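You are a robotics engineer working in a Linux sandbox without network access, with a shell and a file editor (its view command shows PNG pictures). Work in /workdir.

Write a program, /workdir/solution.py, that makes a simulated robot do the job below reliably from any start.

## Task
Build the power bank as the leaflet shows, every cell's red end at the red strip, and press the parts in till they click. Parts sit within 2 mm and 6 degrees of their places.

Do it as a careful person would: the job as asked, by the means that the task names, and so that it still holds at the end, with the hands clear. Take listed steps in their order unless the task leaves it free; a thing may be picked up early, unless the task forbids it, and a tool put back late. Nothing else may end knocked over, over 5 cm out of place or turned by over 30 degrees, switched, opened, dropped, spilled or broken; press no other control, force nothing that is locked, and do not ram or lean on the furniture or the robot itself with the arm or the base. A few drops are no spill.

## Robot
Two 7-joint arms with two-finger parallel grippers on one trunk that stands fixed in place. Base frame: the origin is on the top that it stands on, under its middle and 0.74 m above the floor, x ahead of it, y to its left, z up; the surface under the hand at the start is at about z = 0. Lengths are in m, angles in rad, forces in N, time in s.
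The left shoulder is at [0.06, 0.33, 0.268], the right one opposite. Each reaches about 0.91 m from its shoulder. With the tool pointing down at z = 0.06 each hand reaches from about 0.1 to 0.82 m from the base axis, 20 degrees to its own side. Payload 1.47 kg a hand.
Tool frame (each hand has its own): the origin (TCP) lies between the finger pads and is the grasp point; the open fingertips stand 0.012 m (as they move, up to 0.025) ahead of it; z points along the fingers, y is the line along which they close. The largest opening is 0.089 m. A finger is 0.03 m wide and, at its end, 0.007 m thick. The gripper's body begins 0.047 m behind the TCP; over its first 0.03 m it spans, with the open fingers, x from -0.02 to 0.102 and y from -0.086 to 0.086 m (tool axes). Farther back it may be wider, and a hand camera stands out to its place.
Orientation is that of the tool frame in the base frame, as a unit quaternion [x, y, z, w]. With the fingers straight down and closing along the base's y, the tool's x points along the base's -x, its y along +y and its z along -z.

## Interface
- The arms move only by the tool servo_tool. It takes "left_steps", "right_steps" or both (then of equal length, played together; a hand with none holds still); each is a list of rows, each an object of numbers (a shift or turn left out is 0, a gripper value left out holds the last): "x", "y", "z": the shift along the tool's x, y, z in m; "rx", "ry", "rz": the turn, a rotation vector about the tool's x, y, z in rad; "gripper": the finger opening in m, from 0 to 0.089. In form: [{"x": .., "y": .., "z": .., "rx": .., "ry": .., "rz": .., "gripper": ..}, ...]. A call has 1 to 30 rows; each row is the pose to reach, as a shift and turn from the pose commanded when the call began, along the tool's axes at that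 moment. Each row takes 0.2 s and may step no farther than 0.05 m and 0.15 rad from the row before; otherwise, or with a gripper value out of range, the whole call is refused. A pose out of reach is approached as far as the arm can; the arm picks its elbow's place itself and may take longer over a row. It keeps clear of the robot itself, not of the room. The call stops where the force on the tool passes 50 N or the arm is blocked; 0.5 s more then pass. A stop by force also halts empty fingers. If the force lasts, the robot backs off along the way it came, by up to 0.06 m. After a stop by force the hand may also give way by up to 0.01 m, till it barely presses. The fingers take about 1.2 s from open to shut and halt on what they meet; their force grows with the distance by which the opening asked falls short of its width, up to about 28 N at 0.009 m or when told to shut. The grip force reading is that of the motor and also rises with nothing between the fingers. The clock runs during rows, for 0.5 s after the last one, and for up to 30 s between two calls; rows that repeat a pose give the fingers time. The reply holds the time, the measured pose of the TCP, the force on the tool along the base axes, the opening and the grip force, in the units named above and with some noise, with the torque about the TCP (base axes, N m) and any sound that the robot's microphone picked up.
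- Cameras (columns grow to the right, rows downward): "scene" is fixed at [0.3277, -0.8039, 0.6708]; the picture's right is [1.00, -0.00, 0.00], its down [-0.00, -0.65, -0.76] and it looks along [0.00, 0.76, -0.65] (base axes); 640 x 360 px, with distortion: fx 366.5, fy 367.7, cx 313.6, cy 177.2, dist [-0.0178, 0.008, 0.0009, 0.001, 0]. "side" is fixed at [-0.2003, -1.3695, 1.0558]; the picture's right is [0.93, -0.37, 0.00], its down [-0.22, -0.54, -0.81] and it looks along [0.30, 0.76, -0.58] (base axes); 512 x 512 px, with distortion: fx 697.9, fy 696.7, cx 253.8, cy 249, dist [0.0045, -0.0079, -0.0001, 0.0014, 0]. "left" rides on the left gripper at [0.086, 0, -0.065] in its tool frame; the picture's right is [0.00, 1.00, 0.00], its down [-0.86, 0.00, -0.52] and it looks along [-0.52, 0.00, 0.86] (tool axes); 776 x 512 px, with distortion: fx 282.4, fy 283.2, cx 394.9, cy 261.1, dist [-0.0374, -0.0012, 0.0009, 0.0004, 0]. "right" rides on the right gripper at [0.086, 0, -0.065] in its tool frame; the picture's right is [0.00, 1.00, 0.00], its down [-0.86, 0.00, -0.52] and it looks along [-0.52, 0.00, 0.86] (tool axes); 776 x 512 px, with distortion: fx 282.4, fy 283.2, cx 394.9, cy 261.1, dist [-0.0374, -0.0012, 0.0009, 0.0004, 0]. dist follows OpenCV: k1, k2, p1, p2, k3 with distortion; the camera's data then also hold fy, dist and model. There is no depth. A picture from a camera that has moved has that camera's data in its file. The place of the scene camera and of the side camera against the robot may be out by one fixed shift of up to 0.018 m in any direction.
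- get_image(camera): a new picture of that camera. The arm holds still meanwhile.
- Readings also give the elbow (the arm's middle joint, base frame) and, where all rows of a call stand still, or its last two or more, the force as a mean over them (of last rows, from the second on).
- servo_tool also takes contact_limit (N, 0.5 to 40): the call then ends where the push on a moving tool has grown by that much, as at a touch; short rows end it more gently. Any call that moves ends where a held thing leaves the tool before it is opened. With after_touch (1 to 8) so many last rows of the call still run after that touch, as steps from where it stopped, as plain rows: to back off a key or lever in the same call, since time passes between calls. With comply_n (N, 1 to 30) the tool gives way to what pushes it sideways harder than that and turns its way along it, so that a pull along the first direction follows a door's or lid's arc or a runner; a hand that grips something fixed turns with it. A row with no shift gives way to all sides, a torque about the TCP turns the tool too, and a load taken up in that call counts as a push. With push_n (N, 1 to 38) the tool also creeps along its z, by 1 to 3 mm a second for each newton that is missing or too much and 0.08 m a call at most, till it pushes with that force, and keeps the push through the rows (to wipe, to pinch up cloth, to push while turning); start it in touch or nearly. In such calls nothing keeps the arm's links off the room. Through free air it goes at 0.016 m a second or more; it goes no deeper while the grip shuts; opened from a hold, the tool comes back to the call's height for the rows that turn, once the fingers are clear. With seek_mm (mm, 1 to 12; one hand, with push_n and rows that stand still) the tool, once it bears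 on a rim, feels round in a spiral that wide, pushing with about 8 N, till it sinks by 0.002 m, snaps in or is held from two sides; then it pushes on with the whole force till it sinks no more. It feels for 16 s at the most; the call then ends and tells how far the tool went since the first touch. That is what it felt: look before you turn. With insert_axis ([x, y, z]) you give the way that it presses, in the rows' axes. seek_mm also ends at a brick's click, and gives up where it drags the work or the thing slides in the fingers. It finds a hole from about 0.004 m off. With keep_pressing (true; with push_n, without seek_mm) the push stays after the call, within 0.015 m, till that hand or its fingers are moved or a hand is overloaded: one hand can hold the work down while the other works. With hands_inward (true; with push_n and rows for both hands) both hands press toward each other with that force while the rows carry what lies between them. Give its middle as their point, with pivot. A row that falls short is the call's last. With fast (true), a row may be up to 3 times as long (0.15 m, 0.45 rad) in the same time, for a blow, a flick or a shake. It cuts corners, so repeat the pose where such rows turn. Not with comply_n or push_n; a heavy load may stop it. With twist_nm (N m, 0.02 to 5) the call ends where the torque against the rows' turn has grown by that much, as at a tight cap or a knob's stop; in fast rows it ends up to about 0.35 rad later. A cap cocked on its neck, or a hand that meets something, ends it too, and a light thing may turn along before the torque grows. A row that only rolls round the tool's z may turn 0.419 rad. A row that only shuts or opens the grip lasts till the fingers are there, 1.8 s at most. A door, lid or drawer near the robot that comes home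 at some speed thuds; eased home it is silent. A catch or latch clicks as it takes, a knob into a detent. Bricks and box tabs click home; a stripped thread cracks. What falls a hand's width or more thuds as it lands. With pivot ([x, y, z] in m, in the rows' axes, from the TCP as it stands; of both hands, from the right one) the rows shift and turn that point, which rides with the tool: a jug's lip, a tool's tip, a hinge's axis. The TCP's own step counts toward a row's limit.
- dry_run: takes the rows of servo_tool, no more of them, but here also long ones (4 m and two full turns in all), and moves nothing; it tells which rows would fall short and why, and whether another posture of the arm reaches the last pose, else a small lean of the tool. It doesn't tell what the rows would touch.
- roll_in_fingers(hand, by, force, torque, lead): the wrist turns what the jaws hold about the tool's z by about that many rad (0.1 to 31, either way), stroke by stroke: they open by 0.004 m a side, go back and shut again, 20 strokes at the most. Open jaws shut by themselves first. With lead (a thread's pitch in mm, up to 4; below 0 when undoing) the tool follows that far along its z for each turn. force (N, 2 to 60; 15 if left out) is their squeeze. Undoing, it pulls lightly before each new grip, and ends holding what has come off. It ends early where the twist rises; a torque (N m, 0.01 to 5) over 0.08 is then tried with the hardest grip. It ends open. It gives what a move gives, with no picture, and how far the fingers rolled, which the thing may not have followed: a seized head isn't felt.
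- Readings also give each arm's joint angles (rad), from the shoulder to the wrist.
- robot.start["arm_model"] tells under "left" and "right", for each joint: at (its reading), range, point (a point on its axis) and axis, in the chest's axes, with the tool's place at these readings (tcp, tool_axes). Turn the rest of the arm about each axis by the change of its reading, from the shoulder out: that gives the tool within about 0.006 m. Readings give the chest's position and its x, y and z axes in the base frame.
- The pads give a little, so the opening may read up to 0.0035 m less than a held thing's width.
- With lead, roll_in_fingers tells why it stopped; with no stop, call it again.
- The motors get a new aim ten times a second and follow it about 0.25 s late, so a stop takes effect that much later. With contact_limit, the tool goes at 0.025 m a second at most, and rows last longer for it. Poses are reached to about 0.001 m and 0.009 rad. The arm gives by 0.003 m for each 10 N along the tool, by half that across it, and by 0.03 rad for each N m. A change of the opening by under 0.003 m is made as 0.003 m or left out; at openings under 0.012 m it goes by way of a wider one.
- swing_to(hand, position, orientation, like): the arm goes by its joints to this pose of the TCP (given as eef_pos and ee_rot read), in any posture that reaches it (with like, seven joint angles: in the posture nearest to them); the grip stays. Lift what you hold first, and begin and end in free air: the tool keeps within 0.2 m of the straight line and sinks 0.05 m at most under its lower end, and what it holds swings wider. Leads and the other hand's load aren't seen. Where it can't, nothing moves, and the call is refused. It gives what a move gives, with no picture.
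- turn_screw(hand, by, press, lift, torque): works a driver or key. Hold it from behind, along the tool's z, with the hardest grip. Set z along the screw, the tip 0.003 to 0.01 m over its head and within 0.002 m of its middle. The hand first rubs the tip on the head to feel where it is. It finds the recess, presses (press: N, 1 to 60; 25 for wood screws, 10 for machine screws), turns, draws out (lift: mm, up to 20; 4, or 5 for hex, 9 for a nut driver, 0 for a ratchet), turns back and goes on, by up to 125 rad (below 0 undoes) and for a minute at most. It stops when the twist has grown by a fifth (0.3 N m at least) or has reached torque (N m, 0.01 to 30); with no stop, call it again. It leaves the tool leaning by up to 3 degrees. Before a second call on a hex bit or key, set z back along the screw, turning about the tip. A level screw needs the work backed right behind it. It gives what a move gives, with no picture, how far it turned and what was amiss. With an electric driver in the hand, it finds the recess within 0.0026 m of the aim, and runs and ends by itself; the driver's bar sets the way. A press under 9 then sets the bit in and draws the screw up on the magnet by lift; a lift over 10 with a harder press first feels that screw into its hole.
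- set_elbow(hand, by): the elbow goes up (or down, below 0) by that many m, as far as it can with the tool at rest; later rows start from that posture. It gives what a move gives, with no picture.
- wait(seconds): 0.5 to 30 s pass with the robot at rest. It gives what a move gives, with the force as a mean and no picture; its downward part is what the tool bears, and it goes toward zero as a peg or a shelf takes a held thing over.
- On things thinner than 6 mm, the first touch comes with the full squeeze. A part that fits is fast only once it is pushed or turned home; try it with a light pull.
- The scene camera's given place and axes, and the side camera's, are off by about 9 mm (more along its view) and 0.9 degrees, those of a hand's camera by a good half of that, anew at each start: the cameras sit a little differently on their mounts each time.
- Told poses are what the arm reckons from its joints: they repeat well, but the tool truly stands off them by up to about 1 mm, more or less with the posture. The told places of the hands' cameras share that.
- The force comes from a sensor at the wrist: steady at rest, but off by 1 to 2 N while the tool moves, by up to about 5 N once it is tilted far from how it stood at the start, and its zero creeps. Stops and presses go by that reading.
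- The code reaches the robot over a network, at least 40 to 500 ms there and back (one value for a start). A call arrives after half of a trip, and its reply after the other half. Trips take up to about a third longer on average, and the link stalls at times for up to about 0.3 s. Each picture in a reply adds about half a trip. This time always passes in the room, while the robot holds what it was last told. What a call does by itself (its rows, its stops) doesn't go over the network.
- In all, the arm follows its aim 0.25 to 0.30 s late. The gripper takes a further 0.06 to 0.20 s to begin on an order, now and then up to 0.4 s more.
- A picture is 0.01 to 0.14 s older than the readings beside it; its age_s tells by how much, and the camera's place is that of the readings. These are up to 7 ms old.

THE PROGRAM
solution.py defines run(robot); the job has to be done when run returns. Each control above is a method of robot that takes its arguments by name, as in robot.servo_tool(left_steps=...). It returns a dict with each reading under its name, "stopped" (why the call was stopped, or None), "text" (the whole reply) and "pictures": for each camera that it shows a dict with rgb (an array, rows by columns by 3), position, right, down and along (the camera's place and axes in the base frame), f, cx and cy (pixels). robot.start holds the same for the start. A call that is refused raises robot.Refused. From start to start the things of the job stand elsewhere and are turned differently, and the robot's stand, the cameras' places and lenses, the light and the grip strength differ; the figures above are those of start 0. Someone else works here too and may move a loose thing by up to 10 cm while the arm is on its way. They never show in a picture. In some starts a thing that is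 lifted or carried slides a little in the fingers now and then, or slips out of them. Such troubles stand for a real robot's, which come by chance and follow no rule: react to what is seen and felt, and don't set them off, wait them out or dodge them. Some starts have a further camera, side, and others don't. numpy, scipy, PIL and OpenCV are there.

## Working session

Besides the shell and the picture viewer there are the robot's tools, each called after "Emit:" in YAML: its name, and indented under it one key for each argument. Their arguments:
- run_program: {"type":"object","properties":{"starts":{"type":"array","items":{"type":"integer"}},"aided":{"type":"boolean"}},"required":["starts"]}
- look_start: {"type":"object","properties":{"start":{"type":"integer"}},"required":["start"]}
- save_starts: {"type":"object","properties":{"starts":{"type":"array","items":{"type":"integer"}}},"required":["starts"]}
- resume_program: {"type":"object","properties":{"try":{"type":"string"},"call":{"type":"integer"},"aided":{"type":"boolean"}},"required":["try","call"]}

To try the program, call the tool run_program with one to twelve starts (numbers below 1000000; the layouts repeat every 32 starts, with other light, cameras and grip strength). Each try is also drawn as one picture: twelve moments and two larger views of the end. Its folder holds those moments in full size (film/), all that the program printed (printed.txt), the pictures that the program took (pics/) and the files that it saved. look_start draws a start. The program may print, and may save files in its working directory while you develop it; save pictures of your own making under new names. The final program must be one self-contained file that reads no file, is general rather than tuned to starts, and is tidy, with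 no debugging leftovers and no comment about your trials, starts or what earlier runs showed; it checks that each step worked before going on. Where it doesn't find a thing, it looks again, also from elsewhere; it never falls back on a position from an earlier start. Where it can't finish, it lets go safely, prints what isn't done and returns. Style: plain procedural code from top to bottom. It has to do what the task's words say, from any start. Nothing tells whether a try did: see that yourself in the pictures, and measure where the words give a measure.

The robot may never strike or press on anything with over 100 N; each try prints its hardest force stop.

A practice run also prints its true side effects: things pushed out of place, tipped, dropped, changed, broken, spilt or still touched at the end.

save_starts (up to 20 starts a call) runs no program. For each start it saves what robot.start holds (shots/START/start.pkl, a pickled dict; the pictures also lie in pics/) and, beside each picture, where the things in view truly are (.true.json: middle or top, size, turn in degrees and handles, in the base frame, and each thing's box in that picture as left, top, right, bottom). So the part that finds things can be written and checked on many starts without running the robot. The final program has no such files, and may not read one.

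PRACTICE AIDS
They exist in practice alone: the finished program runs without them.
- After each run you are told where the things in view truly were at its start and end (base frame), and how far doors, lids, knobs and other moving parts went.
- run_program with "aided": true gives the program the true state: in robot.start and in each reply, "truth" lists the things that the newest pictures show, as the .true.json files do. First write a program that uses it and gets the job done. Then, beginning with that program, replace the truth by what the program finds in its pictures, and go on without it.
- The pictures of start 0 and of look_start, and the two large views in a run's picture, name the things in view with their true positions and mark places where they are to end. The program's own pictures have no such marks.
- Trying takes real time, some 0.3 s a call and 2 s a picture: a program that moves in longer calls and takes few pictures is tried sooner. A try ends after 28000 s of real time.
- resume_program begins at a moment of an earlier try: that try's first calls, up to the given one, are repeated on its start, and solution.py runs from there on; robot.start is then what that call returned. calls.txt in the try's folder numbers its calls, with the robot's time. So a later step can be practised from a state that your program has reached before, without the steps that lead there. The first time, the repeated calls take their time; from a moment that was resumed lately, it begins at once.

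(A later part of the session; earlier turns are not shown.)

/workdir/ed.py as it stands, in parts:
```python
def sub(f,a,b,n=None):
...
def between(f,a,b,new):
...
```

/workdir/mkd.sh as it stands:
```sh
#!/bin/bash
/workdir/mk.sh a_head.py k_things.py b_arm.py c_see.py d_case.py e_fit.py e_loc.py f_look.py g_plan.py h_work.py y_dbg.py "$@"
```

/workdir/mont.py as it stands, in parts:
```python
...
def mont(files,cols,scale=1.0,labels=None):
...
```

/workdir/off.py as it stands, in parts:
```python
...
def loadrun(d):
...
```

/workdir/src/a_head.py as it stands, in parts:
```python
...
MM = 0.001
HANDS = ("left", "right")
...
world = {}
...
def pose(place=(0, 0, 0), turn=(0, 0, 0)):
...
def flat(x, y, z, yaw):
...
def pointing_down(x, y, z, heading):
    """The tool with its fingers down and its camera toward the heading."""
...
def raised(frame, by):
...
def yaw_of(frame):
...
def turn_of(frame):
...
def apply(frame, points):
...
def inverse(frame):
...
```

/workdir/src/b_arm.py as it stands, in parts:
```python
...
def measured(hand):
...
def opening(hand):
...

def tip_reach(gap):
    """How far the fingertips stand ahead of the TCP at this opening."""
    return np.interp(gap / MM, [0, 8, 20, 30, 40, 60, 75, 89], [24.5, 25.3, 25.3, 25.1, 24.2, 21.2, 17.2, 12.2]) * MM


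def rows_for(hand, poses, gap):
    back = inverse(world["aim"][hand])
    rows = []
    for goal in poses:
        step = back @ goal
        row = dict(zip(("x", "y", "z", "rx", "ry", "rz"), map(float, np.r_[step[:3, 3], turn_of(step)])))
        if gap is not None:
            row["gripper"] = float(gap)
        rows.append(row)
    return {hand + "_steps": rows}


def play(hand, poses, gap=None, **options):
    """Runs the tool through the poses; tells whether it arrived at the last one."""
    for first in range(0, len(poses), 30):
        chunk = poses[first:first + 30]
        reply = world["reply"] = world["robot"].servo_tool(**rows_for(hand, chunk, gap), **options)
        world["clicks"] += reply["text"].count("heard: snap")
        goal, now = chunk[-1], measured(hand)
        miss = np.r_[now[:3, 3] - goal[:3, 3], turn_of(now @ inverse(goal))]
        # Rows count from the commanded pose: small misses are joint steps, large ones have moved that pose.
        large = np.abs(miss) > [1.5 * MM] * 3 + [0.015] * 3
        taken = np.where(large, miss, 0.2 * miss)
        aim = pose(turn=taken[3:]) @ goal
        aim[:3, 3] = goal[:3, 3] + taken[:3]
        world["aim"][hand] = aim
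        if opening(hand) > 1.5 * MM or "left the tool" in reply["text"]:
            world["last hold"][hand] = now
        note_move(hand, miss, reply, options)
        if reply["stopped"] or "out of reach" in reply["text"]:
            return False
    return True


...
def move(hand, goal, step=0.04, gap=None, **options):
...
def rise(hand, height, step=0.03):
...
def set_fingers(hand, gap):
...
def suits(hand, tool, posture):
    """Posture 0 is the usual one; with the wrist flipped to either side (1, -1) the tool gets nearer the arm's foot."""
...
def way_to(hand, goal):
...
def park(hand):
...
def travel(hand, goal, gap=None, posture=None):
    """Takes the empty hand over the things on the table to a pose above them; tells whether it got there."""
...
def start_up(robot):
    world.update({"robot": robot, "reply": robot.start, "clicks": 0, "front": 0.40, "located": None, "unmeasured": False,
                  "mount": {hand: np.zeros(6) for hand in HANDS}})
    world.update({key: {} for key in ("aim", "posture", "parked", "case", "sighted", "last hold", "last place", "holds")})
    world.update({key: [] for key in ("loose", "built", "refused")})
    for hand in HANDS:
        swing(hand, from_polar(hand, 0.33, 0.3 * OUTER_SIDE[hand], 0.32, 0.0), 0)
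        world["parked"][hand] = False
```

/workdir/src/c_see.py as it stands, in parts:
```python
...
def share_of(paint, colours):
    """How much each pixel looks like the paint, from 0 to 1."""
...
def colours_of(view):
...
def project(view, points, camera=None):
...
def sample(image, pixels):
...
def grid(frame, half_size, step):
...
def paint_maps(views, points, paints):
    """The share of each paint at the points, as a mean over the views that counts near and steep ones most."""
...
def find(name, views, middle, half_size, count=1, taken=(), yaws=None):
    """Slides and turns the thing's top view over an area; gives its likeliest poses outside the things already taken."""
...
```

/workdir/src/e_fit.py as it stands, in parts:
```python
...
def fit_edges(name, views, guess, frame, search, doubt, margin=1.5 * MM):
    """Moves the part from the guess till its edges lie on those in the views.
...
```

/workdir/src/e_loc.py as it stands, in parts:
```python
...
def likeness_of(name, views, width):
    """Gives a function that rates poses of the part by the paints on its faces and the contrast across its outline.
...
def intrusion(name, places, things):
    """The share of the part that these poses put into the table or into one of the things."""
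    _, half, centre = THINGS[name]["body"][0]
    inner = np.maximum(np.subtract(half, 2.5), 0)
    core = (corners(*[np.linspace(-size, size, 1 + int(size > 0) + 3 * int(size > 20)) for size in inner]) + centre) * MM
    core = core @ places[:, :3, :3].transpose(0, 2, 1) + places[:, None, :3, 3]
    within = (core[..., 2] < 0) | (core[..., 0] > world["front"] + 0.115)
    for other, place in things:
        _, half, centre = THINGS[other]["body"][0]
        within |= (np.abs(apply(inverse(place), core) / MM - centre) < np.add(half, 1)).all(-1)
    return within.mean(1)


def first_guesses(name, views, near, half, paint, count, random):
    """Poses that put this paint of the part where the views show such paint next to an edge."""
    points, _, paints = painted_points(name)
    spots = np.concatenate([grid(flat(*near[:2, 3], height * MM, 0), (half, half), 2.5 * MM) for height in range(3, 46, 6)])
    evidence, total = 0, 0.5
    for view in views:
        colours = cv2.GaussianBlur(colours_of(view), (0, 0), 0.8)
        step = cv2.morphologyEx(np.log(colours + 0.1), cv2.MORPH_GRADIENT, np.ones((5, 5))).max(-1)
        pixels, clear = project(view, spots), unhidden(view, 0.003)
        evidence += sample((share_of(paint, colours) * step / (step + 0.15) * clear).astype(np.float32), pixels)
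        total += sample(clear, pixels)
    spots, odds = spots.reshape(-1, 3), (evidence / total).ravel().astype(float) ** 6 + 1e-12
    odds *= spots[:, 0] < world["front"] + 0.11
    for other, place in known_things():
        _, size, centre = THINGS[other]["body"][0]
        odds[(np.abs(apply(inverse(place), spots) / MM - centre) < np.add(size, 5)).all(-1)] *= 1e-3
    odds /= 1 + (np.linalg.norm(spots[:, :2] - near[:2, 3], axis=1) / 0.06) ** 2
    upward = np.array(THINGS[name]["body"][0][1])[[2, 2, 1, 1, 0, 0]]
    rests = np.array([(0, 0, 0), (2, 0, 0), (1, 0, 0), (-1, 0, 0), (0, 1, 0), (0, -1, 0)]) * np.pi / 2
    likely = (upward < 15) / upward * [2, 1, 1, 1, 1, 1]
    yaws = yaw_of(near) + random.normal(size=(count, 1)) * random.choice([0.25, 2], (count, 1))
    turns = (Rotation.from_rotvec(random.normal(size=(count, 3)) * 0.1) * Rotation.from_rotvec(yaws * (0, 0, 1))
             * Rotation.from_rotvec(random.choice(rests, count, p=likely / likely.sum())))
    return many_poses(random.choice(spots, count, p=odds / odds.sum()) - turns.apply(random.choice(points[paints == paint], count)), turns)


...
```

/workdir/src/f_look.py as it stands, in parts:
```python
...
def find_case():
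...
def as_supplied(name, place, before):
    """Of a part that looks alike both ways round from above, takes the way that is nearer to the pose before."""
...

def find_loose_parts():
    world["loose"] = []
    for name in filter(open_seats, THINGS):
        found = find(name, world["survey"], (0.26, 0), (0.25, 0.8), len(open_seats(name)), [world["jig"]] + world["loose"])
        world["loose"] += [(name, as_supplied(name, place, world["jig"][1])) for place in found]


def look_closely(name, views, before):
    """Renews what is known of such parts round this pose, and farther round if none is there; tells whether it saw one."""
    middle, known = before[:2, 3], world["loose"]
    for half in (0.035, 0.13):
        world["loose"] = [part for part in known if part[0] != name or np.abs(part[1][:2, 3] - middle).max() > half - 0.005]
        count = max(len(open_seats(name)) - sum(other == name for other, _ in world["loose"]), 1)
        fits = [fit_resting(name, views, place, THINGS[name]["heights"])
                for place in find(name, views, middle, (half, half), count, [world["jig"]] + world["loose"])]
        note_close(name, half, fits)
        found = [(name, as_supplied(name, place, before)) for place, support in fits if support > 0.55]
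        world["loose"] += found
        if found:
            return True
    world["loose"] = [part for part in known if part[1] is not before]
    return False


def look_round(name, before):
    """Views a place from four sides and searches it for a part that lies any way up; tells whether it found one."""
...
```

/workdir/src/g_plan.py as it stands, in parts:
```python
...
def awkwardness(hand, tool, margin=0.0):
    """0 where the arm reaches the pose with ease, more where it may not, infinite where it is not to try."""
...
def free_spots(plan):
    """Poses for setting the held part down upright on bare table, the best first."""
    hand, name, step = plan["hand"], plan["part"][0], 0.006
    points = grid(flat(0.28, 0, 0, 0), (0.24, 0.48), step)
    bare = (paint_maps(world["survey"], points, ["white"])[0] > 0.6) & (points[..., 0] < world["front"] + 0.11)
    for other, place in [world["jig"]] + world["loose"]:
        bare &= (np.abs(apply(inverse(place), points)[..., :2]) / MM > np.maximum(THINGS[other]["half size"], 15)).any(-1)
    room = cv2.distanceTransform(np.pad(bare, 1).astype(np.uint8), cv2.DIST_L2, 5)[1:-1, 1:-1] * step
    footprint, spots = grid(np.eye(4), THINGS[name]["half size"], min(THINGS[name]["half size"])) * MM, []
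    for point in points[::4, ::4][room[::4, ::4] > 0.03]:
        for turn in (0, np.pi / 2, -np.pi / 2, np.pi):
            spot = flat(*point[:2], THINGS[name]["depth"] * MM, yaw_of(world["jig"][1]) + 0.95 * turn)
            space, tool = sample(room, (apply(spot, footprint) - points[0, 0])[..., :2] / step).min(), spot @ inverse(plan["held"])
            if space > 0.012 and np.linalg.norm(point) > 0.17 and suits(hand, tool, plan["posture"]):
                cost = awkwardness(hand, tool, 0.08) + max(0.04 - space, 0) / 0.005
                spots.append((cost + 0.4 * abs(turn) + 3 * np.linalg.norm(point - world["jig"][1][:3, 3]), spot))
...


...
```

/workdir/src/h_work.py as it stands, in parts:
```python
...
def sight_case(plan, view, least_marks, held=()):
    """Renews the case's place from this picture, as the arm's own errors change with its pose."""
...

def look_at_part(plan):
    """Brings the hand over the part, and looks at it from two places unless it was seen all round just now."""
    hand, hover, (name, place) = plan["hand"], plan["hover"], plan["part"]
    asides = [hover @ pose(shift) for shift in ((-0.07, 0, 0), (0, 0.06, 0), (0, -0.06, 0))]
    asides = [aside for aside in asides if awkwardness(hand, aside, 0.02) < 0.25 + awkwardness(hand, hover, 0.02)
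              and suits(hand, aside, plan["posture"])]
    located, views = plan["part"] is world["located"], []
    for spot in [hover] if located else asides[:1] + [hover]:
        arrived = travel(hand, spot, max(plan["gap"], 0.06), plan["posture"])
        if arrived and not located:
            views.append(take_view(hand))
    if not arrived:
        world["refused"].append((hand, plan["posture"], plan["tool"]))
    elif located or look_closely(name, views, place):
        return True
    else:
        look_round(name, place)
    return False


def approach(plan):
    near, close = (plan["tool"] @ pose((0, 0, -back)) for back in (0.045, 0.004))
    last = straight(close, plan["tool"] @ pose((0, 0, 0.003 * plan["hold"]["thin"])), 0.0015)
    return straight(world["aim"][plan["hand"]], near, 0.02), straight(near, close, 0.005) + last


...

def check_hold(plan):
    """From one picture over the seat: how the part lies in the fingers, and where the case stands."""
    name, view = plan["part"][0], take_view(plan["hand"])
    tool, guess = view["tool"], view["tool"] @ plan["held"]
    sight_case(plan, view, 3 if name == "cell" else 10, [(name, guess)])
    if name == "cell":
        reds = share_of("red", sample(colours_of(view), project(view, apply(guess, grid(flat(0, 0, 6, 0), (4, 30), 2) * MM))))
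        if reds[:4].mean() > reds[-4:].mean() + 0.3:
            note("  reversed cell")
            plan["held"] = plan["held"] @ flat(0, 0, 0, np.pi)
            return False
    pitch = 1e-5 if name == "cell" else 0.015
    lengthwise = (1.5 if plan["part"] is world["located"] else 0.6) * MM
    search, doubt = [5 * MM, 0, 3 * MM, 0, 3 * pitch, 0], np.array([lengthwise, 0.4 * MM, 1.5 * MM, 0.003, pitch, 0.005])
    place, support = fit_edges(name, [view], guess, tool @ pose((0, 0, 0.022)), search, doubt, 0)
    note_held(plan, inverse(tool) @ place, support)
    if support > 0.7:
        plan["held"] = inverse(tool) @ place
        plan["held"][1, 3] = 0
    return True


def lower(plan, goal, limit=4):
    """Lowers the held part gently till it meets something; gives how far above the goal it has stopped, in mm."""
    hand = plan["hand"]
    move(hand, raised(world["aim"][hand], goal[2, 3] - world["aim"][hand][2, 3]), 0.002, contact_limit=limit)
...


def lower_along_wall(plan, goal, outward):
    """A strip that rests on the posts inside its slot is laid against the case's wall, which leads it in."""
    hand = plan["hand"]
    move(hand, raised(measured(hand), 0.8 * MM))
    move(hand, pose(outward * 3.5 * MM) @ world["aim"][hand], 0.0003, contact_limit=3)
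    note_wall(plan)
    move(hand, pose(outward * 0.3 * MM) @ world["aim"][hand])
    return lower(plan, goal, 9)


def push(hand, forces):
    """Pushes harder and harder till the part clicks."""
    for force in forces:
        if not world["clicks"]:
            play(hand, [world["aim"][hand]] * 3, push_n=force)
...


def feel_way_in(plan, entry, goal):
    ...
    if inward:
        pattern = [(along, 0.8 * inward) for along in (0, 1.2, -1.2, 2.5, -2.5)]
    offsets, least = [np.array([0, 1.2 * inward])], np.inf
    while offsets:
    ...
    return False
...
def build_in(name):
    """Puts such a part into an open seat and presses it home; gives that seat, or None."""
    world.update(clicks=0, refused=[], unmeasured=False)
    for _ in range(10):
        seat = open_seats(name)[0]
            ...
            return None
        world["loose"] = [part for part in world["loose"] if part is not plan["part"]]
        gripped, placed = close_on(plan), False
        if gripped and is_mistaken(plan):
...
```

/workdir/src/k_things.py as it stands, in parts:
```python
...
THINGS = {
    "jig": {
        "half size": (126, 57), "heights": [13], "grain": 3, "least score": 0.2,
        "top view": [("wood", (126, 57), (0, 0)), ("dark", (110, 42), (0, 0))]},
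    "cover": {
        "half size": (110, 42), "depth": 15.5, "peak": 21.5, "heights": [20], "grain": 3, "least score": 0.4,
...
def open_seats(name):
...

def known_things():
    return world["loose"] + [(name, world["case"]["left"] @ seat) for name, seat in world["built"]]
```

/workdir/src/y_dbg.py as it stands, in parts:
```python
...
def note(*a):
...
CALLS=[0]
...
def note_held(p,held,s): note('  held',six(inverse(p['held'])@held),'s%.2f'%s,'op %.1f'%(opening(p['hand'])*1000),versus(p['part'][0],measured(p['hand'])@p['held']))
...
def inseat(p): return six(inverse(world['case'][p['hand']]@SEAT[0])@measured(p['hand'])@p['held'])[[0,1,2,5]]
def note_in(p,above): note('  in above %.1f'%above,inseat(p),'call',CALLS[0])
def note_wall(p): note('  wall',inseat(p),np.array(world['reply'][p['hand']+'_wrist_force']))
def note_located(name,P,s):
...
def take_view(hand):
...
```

```bash
cd /workdir && cat > e1.py <<'EOF'
from ed import *
between('b_arm.py','def rows_for','def play','''def rows_for(hand, poses, gap):
    back, rows, turn = inverse(world["aim"][hand]), [], np.zeros(3)
    for goal in poses:
        step = back @ goal
        short = turn_of(step)
        long = short * (1 - 2 * np.pi / max(np.linalg.norm(short), 1e-6)) if short.any() else short
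        turn = min(short, long, key=lambda other: np.linalg.norm(other - turn))
        rows.append(dict(zip(("x", "y", "z", "rx", "ry", "rz"), map(float, np.r_[step[:3, 3], turn]))))
        if gap is not None:
            rows[-1]["gripper"] = float(gap)
    return {hand + "_steps": rows}


''')
sub('b_arm.py','''        long = short * (1 - 2 * np.pi / max(np.linalg.norm(short), 1e-6)) if short.any() else short
        turn = min(short, long, key=lambda other: np.linalg.norm(other - turn))
''','''        turn = short if np.linalg.norm(short - turn) < np.pi else short * (1 - 2 * np.pi / np.linalg.norm(short))
''')
sub('b_arm.py','''def tip_reach(gap)''','''def force_on(hand):
    return np.array(world["reply"][hand + "_wrist_force"])


def tip_reach(gap)''')
sub('b_arm.py','("loose", "built", "refused")','("loose", "built", "refused", "ruled out")')
between('h_work.py','def check_hold','def lower(','''def check_hold(plan):
    """From one picture over the seat: how the part lies in the fingers, and where the case stands."""
    hand, name, view = plan["hand"], plan["part"][0], take_view(plan["hand"])
    tool, guess = view["tool"], view["tool"] @ plan["held"]
    if name == "cell":
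        reds = share_of("red", sample(colours_of(view), project(view, apply(guess, grid(flat(0, 0, 6, 0), (4, 30), 2) * MM))))
        if reds[:4].mean() > reds[-4:].mean() + 0.3:
            note("  reversed cell")
            plan["held"] = plan["held"] @ flat(0, 0, 0, np.pi)
            return False
    pitch = 1e-5 if name == "cell" else 0.015
    lengthwise = 1.5 if plan["part"] is world["located"] else 0.4 if THINGS[name]["half size"][0] > 80 else 0.9
    search, doubt = [5 * MM, 0, 3 * MM, 0, 3 * pitch, 0], np.array([lengthwise * MM, 0.4 * MM, 1.5 * MM, 0.003, pitch, 0.005])
    place, support = fit_edges(name, [view], guess, tool @ pose((0, 0, 0.022)), search, doubt, 0)
    note_held(plan, inverse(tool) @ place, support)
    if support > 0.7:
        # The fingers centre the part; where it seems to lie aside, the camera does.
        plan["held"] = inverse(tool) @ place
        world["mount"][hand][0] -= plan["held"][1, 3] * (name not in ("cell", "cover"))
        plan["held"][1, 3] = 0
    sight_case(plan, view, 3 if name == "cell" else 8, [(name, guess)])
    return True


''')
between('h_work.py','def lower_along_wall','def push','''def lower_along_wall(plan, goal, outward):
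    """A strip that rests on the posts inside its slot is laid lightly against the case's wall, which leads it in."""
    hand = plan["hand"]
    play(hand, [raised(measured(hand), 1.2 * MM)] * 3)
    free = force_on(hand)
    for _ in range(9):
        play(hand, [pose(outward * 0.4 * MM) @ world["aim"][hand]] * 3)
        note_wall(plan)
        if (free - force_on(hand)) @ outward > 0.6:
            break
    return lower(plan, goal, 7)


''')
sub('h_work.py','np.array([0, 1.2 * inward])','np.array([0, 0.8 * inward])')
sub('h_work.py','[(along, 0.8 * inward) for along in (0, 1.2, -1.2, 2.5, -2.5)]','[(along, 0.5 * inward) for along in (1.2, -1.2, 0, 2.5, -2.5)]')
between('h_work.py','def look_at_part','def approach','''def look_at_part(plan):
    """Brings the hand over the part and looks at it, from two places unless it was seen all round just now."""
    hand, hover, (name, place) = plan["hand"], plan["hover"], plan["part"]
    asides = [hover @ pose(shift) for shift in ((-0.07, 0, 0), (0, 0.06, 0), (0, -0.06, 0))]
    asides = [aside for aside in asides if awkwardness(hand, aside, 0.02) < 0.25 + awkwardness(hand, hover, 0.02)
              and suits(hand, aside, plan["posture"])]
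    located, views = plan["part"] is world["located"], []
    for spot in [hover] if located else asides[:1] + [hover]:
        arrived = travel(hand, spot, max(plan["gap"], 0.06), plan["posture"])
        if arrived:
            views.append(take_view(hand))
    if not arrived:
        world["refused"].append((hand, plan["posture"], plan["tool"]))
        return False
    if is_at(name, views, place) if located else look_closely(name, views, place):
        return True
    forget(plan["part"])
    if not look_round(name, place):
        world["ruled out"].append(plan["part"])
    return False


''')
sub('h_work.py','''        world["loose"] = [part for part in world["loose"] if part is not plan["part"]]
''','''        forget(plan["part"])
''')
sub('h_work.py','refused=[], unmeasured=False)','refused=[], unmeasured=False)\n    world["ruled out"] = []')
sub('k_things.py','def known_things','''def forget(part):
    world["loose"] = [other for other in world["loose"] if other is not part]


def on_bench(points, margin):
    """The bench reaches 0.7 m to either side of the jig, and the leaflet stands behind that."""
    aside = np.abs(points[..., 1] - world["jig"][1][1, 3])
    return (aside < 0.7 - margin) & (points[..., 0] < world["front"] + 0.13 + 0.08 * (aside > 0.3) - margin)


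def known_things''')
sub('f_look.py','''    world["loose"] = [part for part in known if part[1] is not before]
    return False
''','''    world["loose"] = known
    return False


def is_at(name, views, place):
    return likeness_of(name, views, 1)(place[None])[0] > 0.55 * THINGS[name]["least likeness"]
''')
between('f_look.py','def find_loose_parts','def look_closely','''def find_loose_parts(reach=0.25):
    world["loose"] = []
    for name in filter(open_seats, THINGS):
        taken = [world["jig"]] + world["loose"] + [part for part in world["ruled out"] if part[0] == name]
        found = find(name, world["survey"], (0.26, world["jig"][1][1, 3]), (reach, 0.66), len(open_seats(name)), taken)
        world["loose"] += [(name, as_supplied(name, place, world["jig"][1])) for place in found]


''')
sub('f_look.py','''    find_loose_parts()
    before''','''    find_loose_parts(0.25 + 0.03 * number)
    before''')
sub('e_loc.py','(core[..., 0] > world["front"] + 0.115)','~on_bench(core, 0.012)')
sub('e_loc.py','odds *= spots[:, 0] < world["front"] + 0.11','odds *= on_bench(spots, 0.02) + 1e-9')
sub('g_plan.py','''    points = grid(flat(0.28, 0, 0, 0), (0.24, 0.48), step)
    bare = (paint_maps(world["survey"], points, ["white"])[0] > 0.6) & (points[..., 0] < world["front"] + 0.11)''','''    points = grid(flat(0.28, world["jig"][1][1, 3], 0, 0), (0.24, 0.54), step)
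    bare = (paint_maps(world["survey"], points, ["white"])[0] > 0.6) & on_bench(points, 0.02)''')
sub('y_dbg.py',"def note_wall(p): note('  wall',inseat(p),np.array(world['reply'][p['hand']+'_wrist_force']))","def note_wall(p): note('  wall',inseat(p)[:3],force_on(p['hand']))")
EOF
python3 e1.py && cat > src/t_x.py <<'EOF'
STEPS=STEPS[:2]+STEPS[2:]
def run(robot):
    start_up(robot);find_case();find_loose_parts()
    for name,_ in STEPS[:7]:
        seat=build_in(name)
        if seat is None: print('Not done',name);break
        world['built'].append((name,seat))
    for h in HANDS: park(h)
EOF
./mkd.sh t_x.py && python3 undef.py
```

```text
1676 ../solution.py
unused ['run']
```

```bash
cd /workdir && cat > src/t_drop.py <<'EOF'
_carry=carry;DROP=[0];RNG=[None];TILT=[1.0]
def carry(plan,goal):
    if not DROP[0]: return _carry(plan,goal)
    DROP[0]-=1;hand=plan['hand'];rng=RNG[0];name=plan['part'][0]
    way=way_to(hand,goal);k=int(np.clip(rng.uniform(0,1.1),0,.999)*len(way));play(hand,way[:k+1])
    if name not in('cover','bar','cell') and rng.random()<TILT[0]:
        ax=np.array([1.,0,0]) if rng.random()<.8 else np.array([0,1.,0])
        move(hand,raised(world['aim'][hand],.01)@pose(turn=ax*rng.choice([-1,1])*rng.uniform(.4,.7)*(.3 if ax[1] and 'strip' in name else 1)))
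    at=measured(hand);set_fingers(hand,plan['gap']+.01);rise(hand,.13);set_fingers(hand,0)
    move(hand,pointing_down(*world['aim'][hand][:3,3],yaw_of(world['aim'][hand])))
    world['last hold'][hand]=at;note('DROPPED',name,at[:3,3]*1000)
    return False
def droptest(robot,names,skip=(),tilt=1.0):
    start_up(robot);find_case();find_loose_parts();TILT[0]=tilt
    RNG[0]=np.random.default_rng(int(abs(world['case']['left'][0,3])*1e7)%100000)
    for name,_ in STEPS:
        if name in skip: continue
        DROP[0]=int(name in names)
        seat=build_in(name)
        note('RESULT',name,seat is not None,'call',CALLS[0])
        if seat is None:
            print('Not done',name)
            for h in HANDS:
                if opening(h)<.07: set_fingers(h,.08)
        else: world['built'].append((name,seat))
    for h in HANDS: park(h)
EOF
cat > src/t_x.py <<'EOF'
def run(robot): droptest(robot,('red strip','white strip'),skip=('board','display','plate','lens','key','cell','bar','cover'))
EOF
./mkd.sh t_drop.py t_x.py && python3 undef.py
```

```text
1695 ../solution.py
unused ['run']
```

Emit:
run_program:
  starts: [18,19]
  aided: true

```text
start 18: the program ran to its end; ended at 1252 s after 695 calls; force stops 0; side effects: none; picture: runs/030_start18/film.png
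truly, at the start (base frame, m): red contact strip middle [0.469, 0.157, 0.013], turned -96.0 degrees; white contact strip middle [0.43, 0.161, 0.013], turned -96.0 degrees; orange port plate middle [0.201, -0.534, 0.014], turned -87.0 degrees; white torch lens middle [0.188, -0.429, 0.014], turned -87.0 degrees; purple key panel middle [0.191, -0.481, 0.014], turned -87.0 degrees; green round cell middle [0.344, 0.371, 0.009], turned 126.0 degrees; green round cell middle [0.321, 0.258, 0.014], turned 84.0 degrees; green round cell middle [0.131, 0.184, 0.009], turned 121.0 degrees; green round cell middle [0.314, 0.19, 0.014], turned -96.0 degrees; green round cell middle [0.37, 0.171, 0.013], turned 2.0 degrees; green round cell middle [0.307, 0.123, 0.014], turned -96.0 degrees; green round cell middle [0.308, 0.04, 0.015], turned -18.0 degrees; green round cell middle [0.399, 0.015, 0.009], turned -96.0 degrees; blue socket board middle [0.182, -0.325, 0.02], turned -87.0 degrees; charge display middle [0.186, -0.38, 0.014], turned -87.0 degrees; yellow cell bar middle [0.251, -0.421, 0.016], turned -87.0 degrees
truly, at the end (base frame, m): red contact strip middle [0.355, -0.101, 0.024], turned -90.0 degrees; white contact strip middle [0.288, -0.101, 0.029], turned -90.0 degrees; orange port plate middle [0.201, -0.534, 0.014], turned -87.0 degrees; white torch lens middle [0.188, -0.429, 0.014], turned -87.0 degrees; purple key panel middle [0.191, -0.481, 0.014], turned -87.0 degrees; green round cell middle [0.344, 0.371, 0.009], turned 126.0 degrees; green round cell middle [0.321, 0.258, 0.014], turned 84.0 degrees; green round cell middle [0.131, 0.184, 0.009], turned 121.0 degrees; green round cell middle [0.314, 0.19, 0.014], turned -96.0 degrees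; green round cell middle [0.366, 0.171, 0.013], turned 1.0 degrees; green round cell middle [0.307, 0.123, 0.014], turned -96.0 degrees; green round cell middle [0.308, 0.04, 0.015], turned -17.0 degrees; green round cell middle [0.399, 0.015, 0.009], turned -96.0 degrees; blue socket board middle [0.182, -0.325, 0.02], turned -87.0 degrees; charge display middle [0.186, -0.38, 0.014], turned -87.0 degrees; yellow cell bar middle [0.251, -0.421, 0.016], turned -87.0 degrees
Not done white strip

start 19: the program ran to its end; ended at 1037 s after 512 calls; force stops 0; side effects: none; picture: runs/030_start19/film.png
truly, at the start (base frame, m): red contact strip middle [0.45, 0.291, 0.013], turned -90.0 degrees; white contact strip middle [0.41, 0.29, 0.013], turned -90.0 degrees; orange port plate middle [0.194, -0.432, 0.014], turned -115.0 degrees; white torch lens middle [0.232, -0.334, 0.014], turned -115.0 degrees; purple key panel middle [0.21, -0.381, 0.014], turned -115.0 degrees; green round cell middle [0.174, 0.413, 0.009], turned 35.0 degrees; green round cell middle [0.292, 0.375, 0.014], turned 90.0 degrees; green round cell middle [0.292, 0.341, 0.014], turned -90.0 degrees; green round cell middle [0.336, 0.298, 0.013], turned 107.0 degrees; green round cell middle [0.165, 0.347, 0.009], turned 139.0 degrees; green round cell middle [0.098, 0.135, 0.009], turned 32.0 degrees; green round cell middle [0.347, 0.184, 0.013], turned -54.0 degrees; green round cell middle [0.199, 0.098, 0.009], turned -119.0 degrees; blue socket board middle [0.277, -0.239, 0.02], turned -115.0 degrees; charge display middle [0.253, -0.289, 0.014], turned -115.0 degrees; yellow cell bar middle [0.291, -0.356, 0.016], turned -115.0 degrees
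truly, at the end (base frame, m): red contact strip middle [0.355, -0.002, 0.024], turned 90.0 degrees; white contact strip middle [0.285, -0.002, 0.024], turned -90.0 degrees; orange port plate middle [0.194, -0.432, 0.014], turned -115.0 degrees; white torch lens middle [0.232, -0.334, 0.014], turned -115.0 degrees; purple key panel middle [0.21, -0.381, 0.014], turned -115.0 degrees; green round cell middle [0.174, 0.413, 0.009], turned 35.0 degrees; green round cell middle [0.292, 0.375, 0.014], turned 90.0 degrees; green round cell middle [0.292, 0.341, 0.014], turned -90.0 degrees; green round cell middle [0.336, 0.298, 0.013], turned 107.0 degrees; green round cell middle [0.165, 0.347, 0.009], turned 139.0 degrees; green round cell middle [0.098, 0.135, 0.009], turned 32.0 degrees; green round cell middle [0.347, 0.184, 0.013], turned -54.0 degrees; green round cell middle [0.199, 0.098, 0.009], turned -119.0 degrees; blue socket board middle [0.277, -0.239, 0.02], turned -115.0 degrees; charge display middle [0.253, -0.289, 0.014], turned -115.0 degrees; yellow cell bar middle [0.291, -0.356, 0.016], turned -115.0 degrees
```

```bash
cd /workdir; grep -v "  case\|  wall\|  close" runs/030_start19/notes.txt | cut -c1-200 | head -120
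```

```text
case right [20, 20, 18, 16, 12, 20, 18] [319.2 -20.4 -90.2]
case left [20, 18, 15, 17, 17, 19] [320.4 -19.8 -90. ]
plan red strip call 73 t130 left cost 20.7 w4 p0  [450.  292.2  21. ] r392 tw1.7 lean 0.00 0.00
plan red strip call 76 t162 left cost 20.6 w4 p0  [450.  292.2  21. ] r392 tw1.7 lean 0.00 0.00
plan red strip call 83 t171 left cost 20.2 w4 p0  [451.2 291.1  20.3] r393 tw1.7 lean 0.00 0.00
  short [-0.2  0.3  0.1] False
DROPPED red strip [398.7 121.9 102.1]
  look round LOST [410.  121.6  86.7]
  located red strip s0.93 [389.8 123.5   5. ] yaw -88 tilt 90 ('true', array([389., 124.,   5.]), -88.0, 90) view 25
plan red strip call 109 t222 left cost 14.3 w17 p0 FETCH z-0.0 [381.3 123.1   4.9] r367 tw2.1 lean 0.04 0.02
plan red strip call 112 t230 left cost 14.3 w17 p0 FETCH z-0.0 [381.3 123.1   4.9] r367 tw2.1 lean 0.04 0.02
  short [-0.2  0.2 -1. ] True
  meeting [array([ 0.4, -0.8,  0.1, -2.4, -0.6, -0.6]), array([ 0.5,  0.7,  0.1, -0.7,  0.6, -0.5])]
  short [0.3 0.3 0.1] False
  handover True op 0.0167 0.0042 F [ 1.  -1.1 -1.7] [-1.3  0.8  0.8] call 131
  set down [424.  -74.   35.9]
  look round placed [424.1 -31.9  52.4]
  located red strip s0.87 [424.9 -31.8   9. ] yaw -90 tilt 174 ('true', array([425., -32.,   9.]), -90.0, 0) view 30
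plan red strip call 156 t330 right cost 6.6 w4 p0 FETCH z-1.0 [423.9 -31.8  17.4] r471 tw0.9 lean -0.07 -0.09
plan red strip call 159 t340 right cost 6.2 w4 p0 FETCH z-1.0 [423.9 -31.8  17.4] r471 tw0.9 lean -0.07 -0.09
  short [ 0.4 -0.1  0.5] False
  set down [424.  -32.1  36.6]
  look round placed [423.6 -31.9  53.2]
  located red strip s0.87 [423.  -31.9   9. ] yaw -90 tilt 175 ('true', array([423., -31.,   9.]), -90.0, 0) view 35
plan red strip call 186 t389 right cost 6.6 w4 p0 FETCH z-1.0 [422.3 -31.8  17.5] r470 tw0.9 lean -0.05 -0.06
plan red strip call 189 t399 right cost 6.2 w4 p0 FETCH z-1.0 [422.3 -31.8  17.5] r470 tw0.9 lean -0.05 -0.06
  short [-0.4 -0.2 -0. ] False
!! 195 right  stopped in row 6 (right hand): the held thing left the tool; the commanded pose is now the measured one
  look round LOST [422.8 -32.1  48.2]
  located red strip s0.97 [419.4 -31.7   2.1] yaw -87 tilt 90 ('true', array([420., -31.,   2.]), -87.0, 90) view 40
plan red strip call 208 t435 right cost 11.3 w17 p0 FETCH z-0.0 [410.9 -32.1   2.2] r508 tw0.8 lean 0.00 0.00
plan red strip call 211 t446 right cost 10.8 w17 p0 FETCH z-0.0 [410.9 -32.1   2.2] r508 tw0.8 lean 0.00 0.00
  short [ 0.  -0.7 -1.5] True
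!! 218 right  stopped in row 1 (right hand): the held thing left the tool; the commanded pose is now the measured one
  look round LOST [411.5 -32.2   3. ]
  located red strip s0.97 [431.7 -29.9   2.1] yaw -91 tilt 90 ('true', array([432., -29.,   2.]), -91.0, 90) view 45
plan red strip call 231 t482 right cost 11.3 w17 p0 FETCH z-0.0 [423.2 -29.7   2.1] r440 tw-2.2 lean -0.00 0.00
plan red strip call 235 t499 right cost 10.8 w17 p0 FETCH z-0.0 [423.2 -29.7   2.1] r440 tw-2.2 lean -0.00 0.00
  short [-0.   0.7 -1.6] True
  meeting [array([ 0.4,  0.8,  0.1,  2.3,  0.5, -0.6]), array([ 0.5, -0.7,  0.1,  0.7, -0.6, -0.5])]
!! 247 right  stopped in row 4 (right hand): the held thing left the tool; the commanded pose is now the measured one
  look round LOST [379.7 -28.1 106.9]
  located red strip s0.86 [411.3 -38.7   0.5] yaw 90 tilt 90 ('true', array([412., -38.,   2.]), -89.0, 90) view 50
plan red strip call 259 t536 right cost 11.2 w17 p0 FETCH z0.0 [402.8 -38.8   0.5] r499 tw0.8 lean 0.00 -0.00
plan red strip call 262 t546 right cost 10.8 w17 p0 FETCH z0.0 [402.8 -38.8   0.5] r499 tw0.8 lean 0.00 -0.00
  short [-0.2  0.4 -1.7] True
  meeting [array([ 0.5,  0.6,  0.1, -0.6,  0.6, -0.5]), array([ 0.5, -0.7,  0.1, -2.4, -0.6, -0.5])]
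!! 276 left  stopped in row 17 (right hand): the held thing left the tool; the commanded pose is now the measured one
  handover False op 0.016 0.0 F [ 0.4 -0.3 -1.1] [-0.8  0.1  0.4] call 276
  look round LOST [419.3   5.2  87.6]
  located red strip s0.97 [457.2  -8.    1.8] yaw -118 tilt 90 ('true', array([458.,  -8.,   2.]), -118.0, 90) view 55
plan red strip call 292 t617 left cost 11.9 w17 p0 FETCH z-0.0 [464.8 -11.9   1.8] r539 tw-1.2 lean -0.00 0.00
plan red strip call 298 t645 left cost 11.2 w17 p0 FETCH z-0.0 [464.8 -11.9   1.8] r539 tw-1.2 lean -0.00 0.00
  short [-0.5  0.1 -1. ] True
  meeting [array([ 0.4, -0.8,  0.1, -2.5, -0.3, -0.8]), array([ 0.5,  0.7,  0.1, -0.6,  0.4, -0.8])]
  short [ 0.4  0.1 -0. ] False
  handover True op 0.0167 0.0042 F [-0.1 -0.2 -0.4] [-0.2 -0.1  0.5] call 321
  set down [424.  -31.7  36. ]
  look round placed [423.8 -32.2  52.5]
  located red strip s0.82 [423.8 -32.    7.9] yaw -90 tilt 179 None view 60
plan red strip call 346 t740 right cost 0.6 w4 p0  [424.3 -31.8  16.4] r471 tw0.9 lean 0.00 0.00
plan red strip call 349 t749 right cost 0.2 w4 p0  [424.3 -31.8  16.4] r471 tw0.9 lean 0.00 0.00
plan red strip call 353 t753 right cost 0.2 w4 p0  [424.3 -31.8  16.4] r471 tw0.9 lean 0.00 0.00
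  short [-0.  -0.4 -0.5] False
  held [ 0.1 -0.  -0.   0.   0.1 -0.2] s0.74 op 4.2 true [-0.8 -0.4  0.3] 0 tilt 178
  in above 5.0 [-0.2  0.1  9.7 -0.2] call 364
  in above 4.6 [ 0.4  1.5  9.3 -0.1] call 371
  in above 9.6 [ 1.3 -1.1 14.3 -0.2] call 374
  in above 8.9 [-1.7 -0.5 13.6  0.4] call 377
  in above 5.6 [-0.5 -0.8 10.3 -0.1] call 380
  in above 5.4 [-1.1  1.5 10.1 -0. ] call 390
  in above 8.9 [ 2.2 -0.8 13.6 -0. ] call 393
  in above 8.0 [-3.1 -1.2 12.7  0. ] call 396
  in above 7.6 [-3.8  1.6 12.3 -0. ] call 405
  held [ 0.1 -0.4  0.   0.   0.1 -0. ] s0.95 op 4.2 true [-0.5 -0.2  0.6] 0 tilt 179
  in above 4.3 [ 0.1 -0.4  9.1 -0.1] call 411
  in above 4.2 [-0.1  0.7  9.  -0.1] call 415
  in above 0.1 [ 1.2 -0.9  4.9 -0.1] call 418
  press red strip True proud -0.2
  push 10 0 55.8
  after true [-0.1 -0.3  0.5] 0 tilt 180
RESULT red strip True call 428
plan white strip call 428 t876 left cost 20.9 w4 p0  [412.  290.2  21. ] r354 tw-1.5 lean 0.00 0.00
plan white strip call 435 t896 left cost 20.6 w4 p0  [412.  290.2  21. ] r354 tw-1.5 lean 0.00 0.00
plan white strip call 442 t905 left cost 20.2 w4 p0  [411.5 290.4  20.6] r354 tw-1.5 lean 0.00 0.00
  short [ 0.1 -0.  -0.3] False
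DROPPED white strip [390.8 179.3 102.4]
  look round LOST [390.8 182.   84. ]
  located white strip s0.81 [391.2 184.4  13.9] yaw -90 tilt 176 ('true', array([391., 184.,  13.]), -90.0, 0) view 72
plan white strip call 470 t960 left cost 3.9 w4 p0  [391.9 184.5  20.2] r362 tw2.0 lean 0.00 0.00
plan white strip call 473 t970 left cost 4.1 w4 p0  [391.9 184.5  20.2] r362 tw2.0 lean 0.00 0.00
plan white strip call 477 t976 left cost 3.8 w4 p0  [391.9 184.5  20.2] r362 tw2.0 lean 0.00 0.00
  short [-0.4 -0.6 -0.2] False
  held [-0.5  0.8  0.2 -0.  -0.1  0. ] s0.96 op 4.2 true [ 0.  -0.2  0.9] -0 tilt 0
  in above 8.2 [ 0.7  1.7 13.2  0.1] call 488
  in above 0.9 [ 0.5 -0.4  5.9  0.2] call 498
  press white strip True proud -0.3
  push 10 0 55.7
  after true [1.  0.6 0.5] 0 tilt 0
RESULT white strip True call 509
```

```bash
cd /workdir && grep -v "  case\|  wall\|  close" runs/030_start18/notes.txt | cut -c1-200 | head -110
```

```text
case right [19, 19, 18, 18, 12, 19, 18] [ 320.1 -120.2  -90.2]
case left [20, 18, 17, 9, 17, 17, 19] [ 320.6 -121.2  -90.1]
plan red strip call 73 t112 left cost 20.9 w4 p0  [470.  154.8  21. ] r446 tw1.9 lean 0.00 0.00
plan red strip call 76 t144 left cost 20.8 w4 p0  [470.  154.8  21. ] r446 tw1.9 lean 0.00 0.00
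plan red strip call 83 t151 left cost 20.4 w4 p0  [470.4 156.4  20.1] r446 tw1.9 lean 0.00 0.00
  short [ 0.3 -0.1 -0.2] False
DROPPED red strip [399.6 106.1 102.6]
  look round LOST [390.  107.1  86.5]
  located red strip s0.97 [389.4 112.4   7. ] yaw -94 tilt 90 ('true', array([389., 113.,   6.]), -94.0, 90) view 25
plan red strip call 109 t195 left cost 11.5 w17 p0 FETCH z-0.0 [380.9 113.1   7. ] r429 tw-0.9 lean -0.00 0.00
plan red strip call 112 t208 left cost 10.8 w17 p0 FETCH z-0.0 [380.9 113.1   7. ] r429 tw-0.9 lean -0.00 0.00
  short [-0.   0.5 -2.5] False
  meeting [array([ 0.5, -0.6,  0.1,  0.6, -0.6, -0.5]), array([ 0.5,  0.7,  0.1,  2.4,  0.6, -0.5])]
  short [ 0.2 -0.1  0.1] False
  handover True op 0.0166 0.0041 F [-0.2  1.5  2. ] [ 0.3 -0.5  0.7] call 129
  set down [ 424.  -133.4   36. ]
  look round placed [ 423.5 -133.4   50.3]
  located red strip s0.81 [ 423.9 -131.7    9.2] yaw -90 tilt 177 ('true', array([ 424., -132.,    9.]), -89.0, 0) view 30
plan red strip call 153 t292 right cost 0.5 w4 p0  [ 423.5 -131.5   16.1] r414 tw1.1 lean 0.00 0.00
plan red strip call 156 t300 right cost 0.2 w4 p0  [ 423.5 -131.5   16.1] r414 tw1.1 lean 0.00 0.00
plan red strip call 160 t302 right cost 0.2 w4 p0  [ 423.5 -131.5   16.1] r414 tw1.1 lean 0.00 0.00
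  short [0.1 0.4 0.8] False
  held [ 0.8  0.1  0.9 -0.  -0.2  0.1] s1.00 op 4.1 true [0.9 0.1 1.7] -0 tilt 0
  in above 5.6 [ 0.4 -0.9 11.3  0.1] call 171
  in above 4.0 [-0.1  1.4  9.7  0.1] call 179
  in above 9.2 [ 1.6 -0.9 14.9  0.2] call 182
  in above 4.7 [-0.9 -1.4 10.4 -0.1] call 185
  in above 4.3 [-1.3  1.3 10.  -0.2] call 194
  in above 6.4 [ 0.7 -1.  12.1 -0.3] call 197
  in above 3.2 [ 0.5  1.5  8.9 -0.2] call 206
  in above 9.5 [ 2.5 -0.4 15.2 -0.2] call 209
  in above 7.3 [-1.8 -1.3 13.  -0.2] call 212
  in above 6.6 [-2.6  1.3 12.3 -0.1] call 223
  held [ 0.1  0.1 -0.6  0.   0.5  0. ] s1.00 op 4.1 true [-0.8  0.2  0.3] 0 tilt 1
  in above 3.8 [ 0.7 -0.4  8.9 -0. ] call 229
  in above 3.4 [ 0.3  1.3  8.5 -0. ] call 236
  in above 9.1 [ 1.6 -0.6 14.2 -0. ] call 239
  in above 4.8 [-1.5 -1.1  9.9 -0. ] call 242
  in above 4.7 [-1.5  1.2  9.8 -0. ] call 251
  in above 5.9 [ 0.7 -1.  11.   0.1] call 254
  in above 3.8 [ 0.1  1.   8.9 -0. ] call 263
  in above 9.4 [ 2.7 -0.9 14.5 -0. ] call 266
  in above 7.8 [-3.2 -0.8 12.9 -0.1] call 269
  in above 8.7 [-3.3  2.7 13.8 -0. ] call 280
  set down [ 424.  -132.3   35.4]
  look round placed [ 423.4 -132.6   50.6]
  located red strip s0.81 [ 423.8 -132.5   10. ] yaw -90 tilt 177 ('true', array([ 424., -132.,    9.]), -90.0, 0) view 38
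plan red strip call 302 t501 right cost 0.5 w4 p0  [ 423.5 -132.1   16.4] r414 tw1.1 lean 0.00 0.00
plan red strip call 305 t511 right cost 0.2 w4 p0  [ 423.5 -132.1   16.4] r414 tw1.1 lean 0.00 0.00
  short [ 0.1 -0.4  0.1] False
  held [ 1.  -0.3  0.1  0.   0.1  0.1] s1.00 op 4.1 true [ 1.1 -0.2  0.1] -0 tilt 1
  in above 6.1 [ 0.3 -0.7 10.3 -0.2] call 316
  in above 5.8 [-0.1  1.1 10.  -0. ] call 323
  in above 10.4 [ 1.3 -1.6 14.6 -0. ] call 326
  in above 6.4 [-1.2 -1.  10.6 -0.1] call 329
  in above 5.6 [-1.2  1.1  9.8 -0. ] call 338
  in above 5.0 [ 0.6 -0.3  9.2 -0. ] call 341
  in above 4.8 [ 0.4  1.1  9.  -0. ] call 347
  in above 10.2 [ 2.8 -0.9 14.4 -0. ] call 350
  in above 8.6 [-3.3 -0.5 12.8 -0. ] call 353
  held [ 0.   0.1 -0.8  0.   0.7 -0. ] s1.00 op 4.1 true [-1.  -0.4  0.5] 0 tilt 1
  in above 5.3 [ 0.3 -1.2  8.9 -0.1] call 359
  in above 4.0 [ 0.9  0.9  7.6 -0.1] call 367
  in above 8.0 [ 1.3 -1.2 11.6 -0.1] call 370
  in above 3.8 [ 0.8  1.   7.4 -0.1] call 379
  in above 7.3 [-0.7 -0.7 10.9  0. ] call 382
  in above 7.4 [-0.9  1.4 11.   0. ] call 390
  in above 5.2 [ 0.4 -0.5  8.8  0.1] call 393
  in above 3.7 [ 0.1  0.9  7.3 -0.1] call 400
  in above 5.1 [ 1.9 -0.7  8.7  0.2] call 403
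  in above -0.1 [1.7 0.7 3.5 0. ] call 410
  press red strip True proud -0.2
  push 10 0 56.0
  after true [-0.7 -0.2  0.5] 0 tilt 0
RESULT red strip True call 420
plan white strip call 420 t669 left cost 20.9 w4 p0  [430.  158.8  21. ] r408 tw-1.2 lean 0.00 0.00
plan white strip call 426 t688 left cost 20.6 w4 p0  [430.  158.8  21. ] r408 tw-1.2 lean 0.00 0.00
plan white strip call 433 t696 left cost 20.2 w4 p0  [430.2 160.7  20.4] r407 tw-1.2 lean 0.00 0.00
  short [ 0.1 -0.3  0.2] False
DROPPED white strip [ 285.2 -101.6  102.2]
  look round LOST [ 292.8 -101.7   84.6]
  located white strip s0.91 [ 288.3 -101.6   27.6] yaw -90 tilt 130 ('true', array([ 289., -101.,   29.]), -90.0, 57) view 49
plan white strip call 458 t735 right cost 28.5 w17 p0 FETCH z-0.0 [ 281.9 -101.5   33.1] r371 tw0.7 lean 0.54 0.45
plan white strip call 464 t758 right cost 27.8 w17 p0 FETCH z-0.0 [ 281.9 -101.5   33.1] r371 tw0.7 lean 0.54 0.45
  short [-0.7  0.9 13. ] True
  look round LOST [ 281.9 -101.5   33.1]
  located white strip s0.89 [ 286.9 -101.2   27.7] yaw -91 tilt 130 ('true', array([ 288., -101.,   29.]), -90.0, 57) view 54
plan white strip call 484 t789 right cost 29.1 w17 p0 FETCH z-0.0 [ 280.4 -101.2   33.2] r279 tw-2.2 lean 0.41 0.57
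plan white strip call 488 t806 right cost 28.6 w17 p0 FETCH z-0.0 [ 280.4 -101.2   33.2] r279 tw-2.2 lean 0.41 0.57
  short [ 0.4  0.5 15.7] True
  look round LOST [ 280.4 -101.2   33.2]
  located white strip s0.89 [ 287.2 -101.1   27.6] yaw -90 tilt 130 ('true', array([ 288., -101.,   29.]), -90.0, 57) view 59
plan white strip call 507 t831 left cost 29.8 w17 p0 FETCH z-0.0 [ 280.7 -101.1   33.1] r544 tw-0.5 lean -0.63 0.32
plan white strip call 513 t858 left cost 29.1 w17 p0 FETCH z-0.0 [ 280.7 -101.1   33.1] r544 tw-0.5 lean -0.63 0.32
  short [-0.5  0.1 13.8] True
  look round LOST [ 280.7 -101.1   33.1]
  located white strip s0.91 [ 288.2 -102.2   27.7] yaw -90 tilt 129 ('true', array([ 288., -101.,   29.]), -90.0, 57) view 64
plan white strip call 532 t887 right cost 29.9 w17 p0 FETCH z-0.0 [ 281.6 -102.2   33. ] r262 tw-2.1 lean 0.33 0.60
plan white strip call 537 t908 right cost 29.2 w17 p0 FETCH z-0.0 [ 281.6 -102.2   33. ] r262 tw-2.1 lean 0.33 0.60
  short [ 0.4 -0.3 24.9] True
  look round LOST [ 281.6 -102.2   33. ]
  located white strip s0.90 [ 286.6 -101.3   28.1] yaw -90 tilt 130 ('true', array([ 288., -101.,   29.]), -90.0, 57) view 69
plan white strip call 556 t934 left cost 30.0 w17 p-1 FETCH z-0.0 [ 280.1 -101.3   33.6] r432 tw2.6 lean -0.58 0.40
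plan white strip call 561 t959 right cost 31.1 w17 p0 FETCH z-0.0 [ 280.1 -101.3   33.6] r321 tw0.8 lean 0.49 0.50
plan white strip call 566 t971 right cost 30.4 w17 p0 FETCH z-0.0 [ 280.1 -101.3   33.6] r321 tw0.8 lean 0.49 0.50
  short [ 0.1 -0.2 14.1] True
  look round LOST [ 280.1 -101.3   33.6]
  located white strip s0.90 [ 286.8 -101.2   27.9] yaw -90 tilt 131 ('true', array([ 288., -101.,   29.]), -90.0, 57) view 74
plan white strip call 586 t1002 right cost 31.4 w17 p1 FETCH z-0.0 [ 280.4 -101.2   33.5] r280 tw-2.2 lean 0.41 0.58
plan white strip call 592 t1027 right cost 30.4 w17 p1 FETCH z-0.0 [ 280.4 -101.2   33.5] r280 tw-2.2 lean 0.41 0.58
```

```bash
cd /workdir && export OMP_NUM_THREADS=1 && grep "  wall\|in above" runs/030_start18/notes.txt | sed -n 1,34p | cut -c1-100; cat > slot.py <<'EOF'
from off import *
d=glob.glob('runs/'+sys.argv[1])[0];V=loadrun(d);ims=[];lab=[]
for a in sys.argv[2:]:
    n,z=a.split(':');v=V[int(n)];case=V[25]['case'][v['hand']]
    pts=grid(case@pose((-.018,.0,float(z)*MM)),(.1,.048),.00015)
    im=np.clip((sample(colours_of(v),project(v,pts)))**.6*260,0,255).astype(np.uint8)[::-1,:,::-1]
    ims.append(np.ascontiguousarray(im));lab.append(a)
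cv2.imwrite('v/m1.png',mont(ims,1,1,lab))
EOF
python3 slot.py 030_start18 10:25 13:25
```

```text
  in above 5.6 [ 0.4 -0.9 11.3  0.1] call 171
  wall [ 0.1 -0.9 12.3] [0.2 0.  0.1]
  wall [ 0.   0.2 12.2] [0.2 0.3 0.2]
  wall [ 0.   0.2 12.2] [0.1 0.2 0.2]
  wall [ 0.   0.2 12.2] [0.2 0.3 0.2]
  wall [-0.2  1.  12.1] [-0.4  0.2  0.4]
  wall [-0.2  1.  12.1] [-0.6  0.2  0.3]
  in above 4.0 [-0.1  1.4  9.7  0.1] call 179
  in above 9.2 [ 1.6 -0.9 14.9  0.2] call 182
  in above 4.7 [-0.9 -1.4 10.4 -0.1] call 185
  wall [-0.9 -1.3 11.8] [0.3 0.4 0.2]
  wall [-1.1 -0.4 11.6] [0.1 0.1 0.3]
  wall [-1.1 -0.4 11.6] [0.1 0.  0.2]
  wall [-1.1 -0.4 11.6] [0.2 0.2 0.1]
  wall [-0.9  0.7 11.7] [0.2 0.3 0.2]
  wall [-1.   0.6 11.7] [0.3 0.5 0.1]
  wall [-1.   1.4 11.5] [-0.6  0.5  0.2]
  in above 4.3 [-1.3  1.3 10.  -0.2] call 194
  in above 6.4 [ 0.7 -1.  12.1 -0.3] call 197
  wall [ 0.6 -1.  13. ] [0.4 0.3 0.1]
  wall [ 0.7  0.2 13. ] [0.1 0.5 0.2]
  wall [ 0.7  0.1 13. ] [0.3 0.3 0.1]
  wall [ 0.7  0.1 13. ] [0.1 0.4 0.3]
  wall [ 0.5  1.1 13. ] [0.1 0.3 0.3]
  wall [ 0.5  1.1 13. ] [0.2 0.4 0.2]
  wall [ 0.4  1.8 13.8] [-1.1  0.  -0.1]
  in above 3.2 [ 0.5  1.5  8.9 -0.2] call 206
  in above 9.5 [ 2.5 -0.4 15.2 -0.2] call 209
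  in above 7.3 [-1.8 -1.3 13.  -0.2] call 212
  wall [-1.9 -1.4 14. ] [0.4 0.3 0.2]
  wall [-1.9 -1.4 14. ] [0.5 0.5 0.1]
  wall [-2.1 -0.2 14. ] [0.2 0.2 0.1]
  wall [-2.1 -0.2 14. ] [0.3 0.3 0.1]
  wall [-2.1  0.6 13.9] [0.1 0.5 0.1]
```

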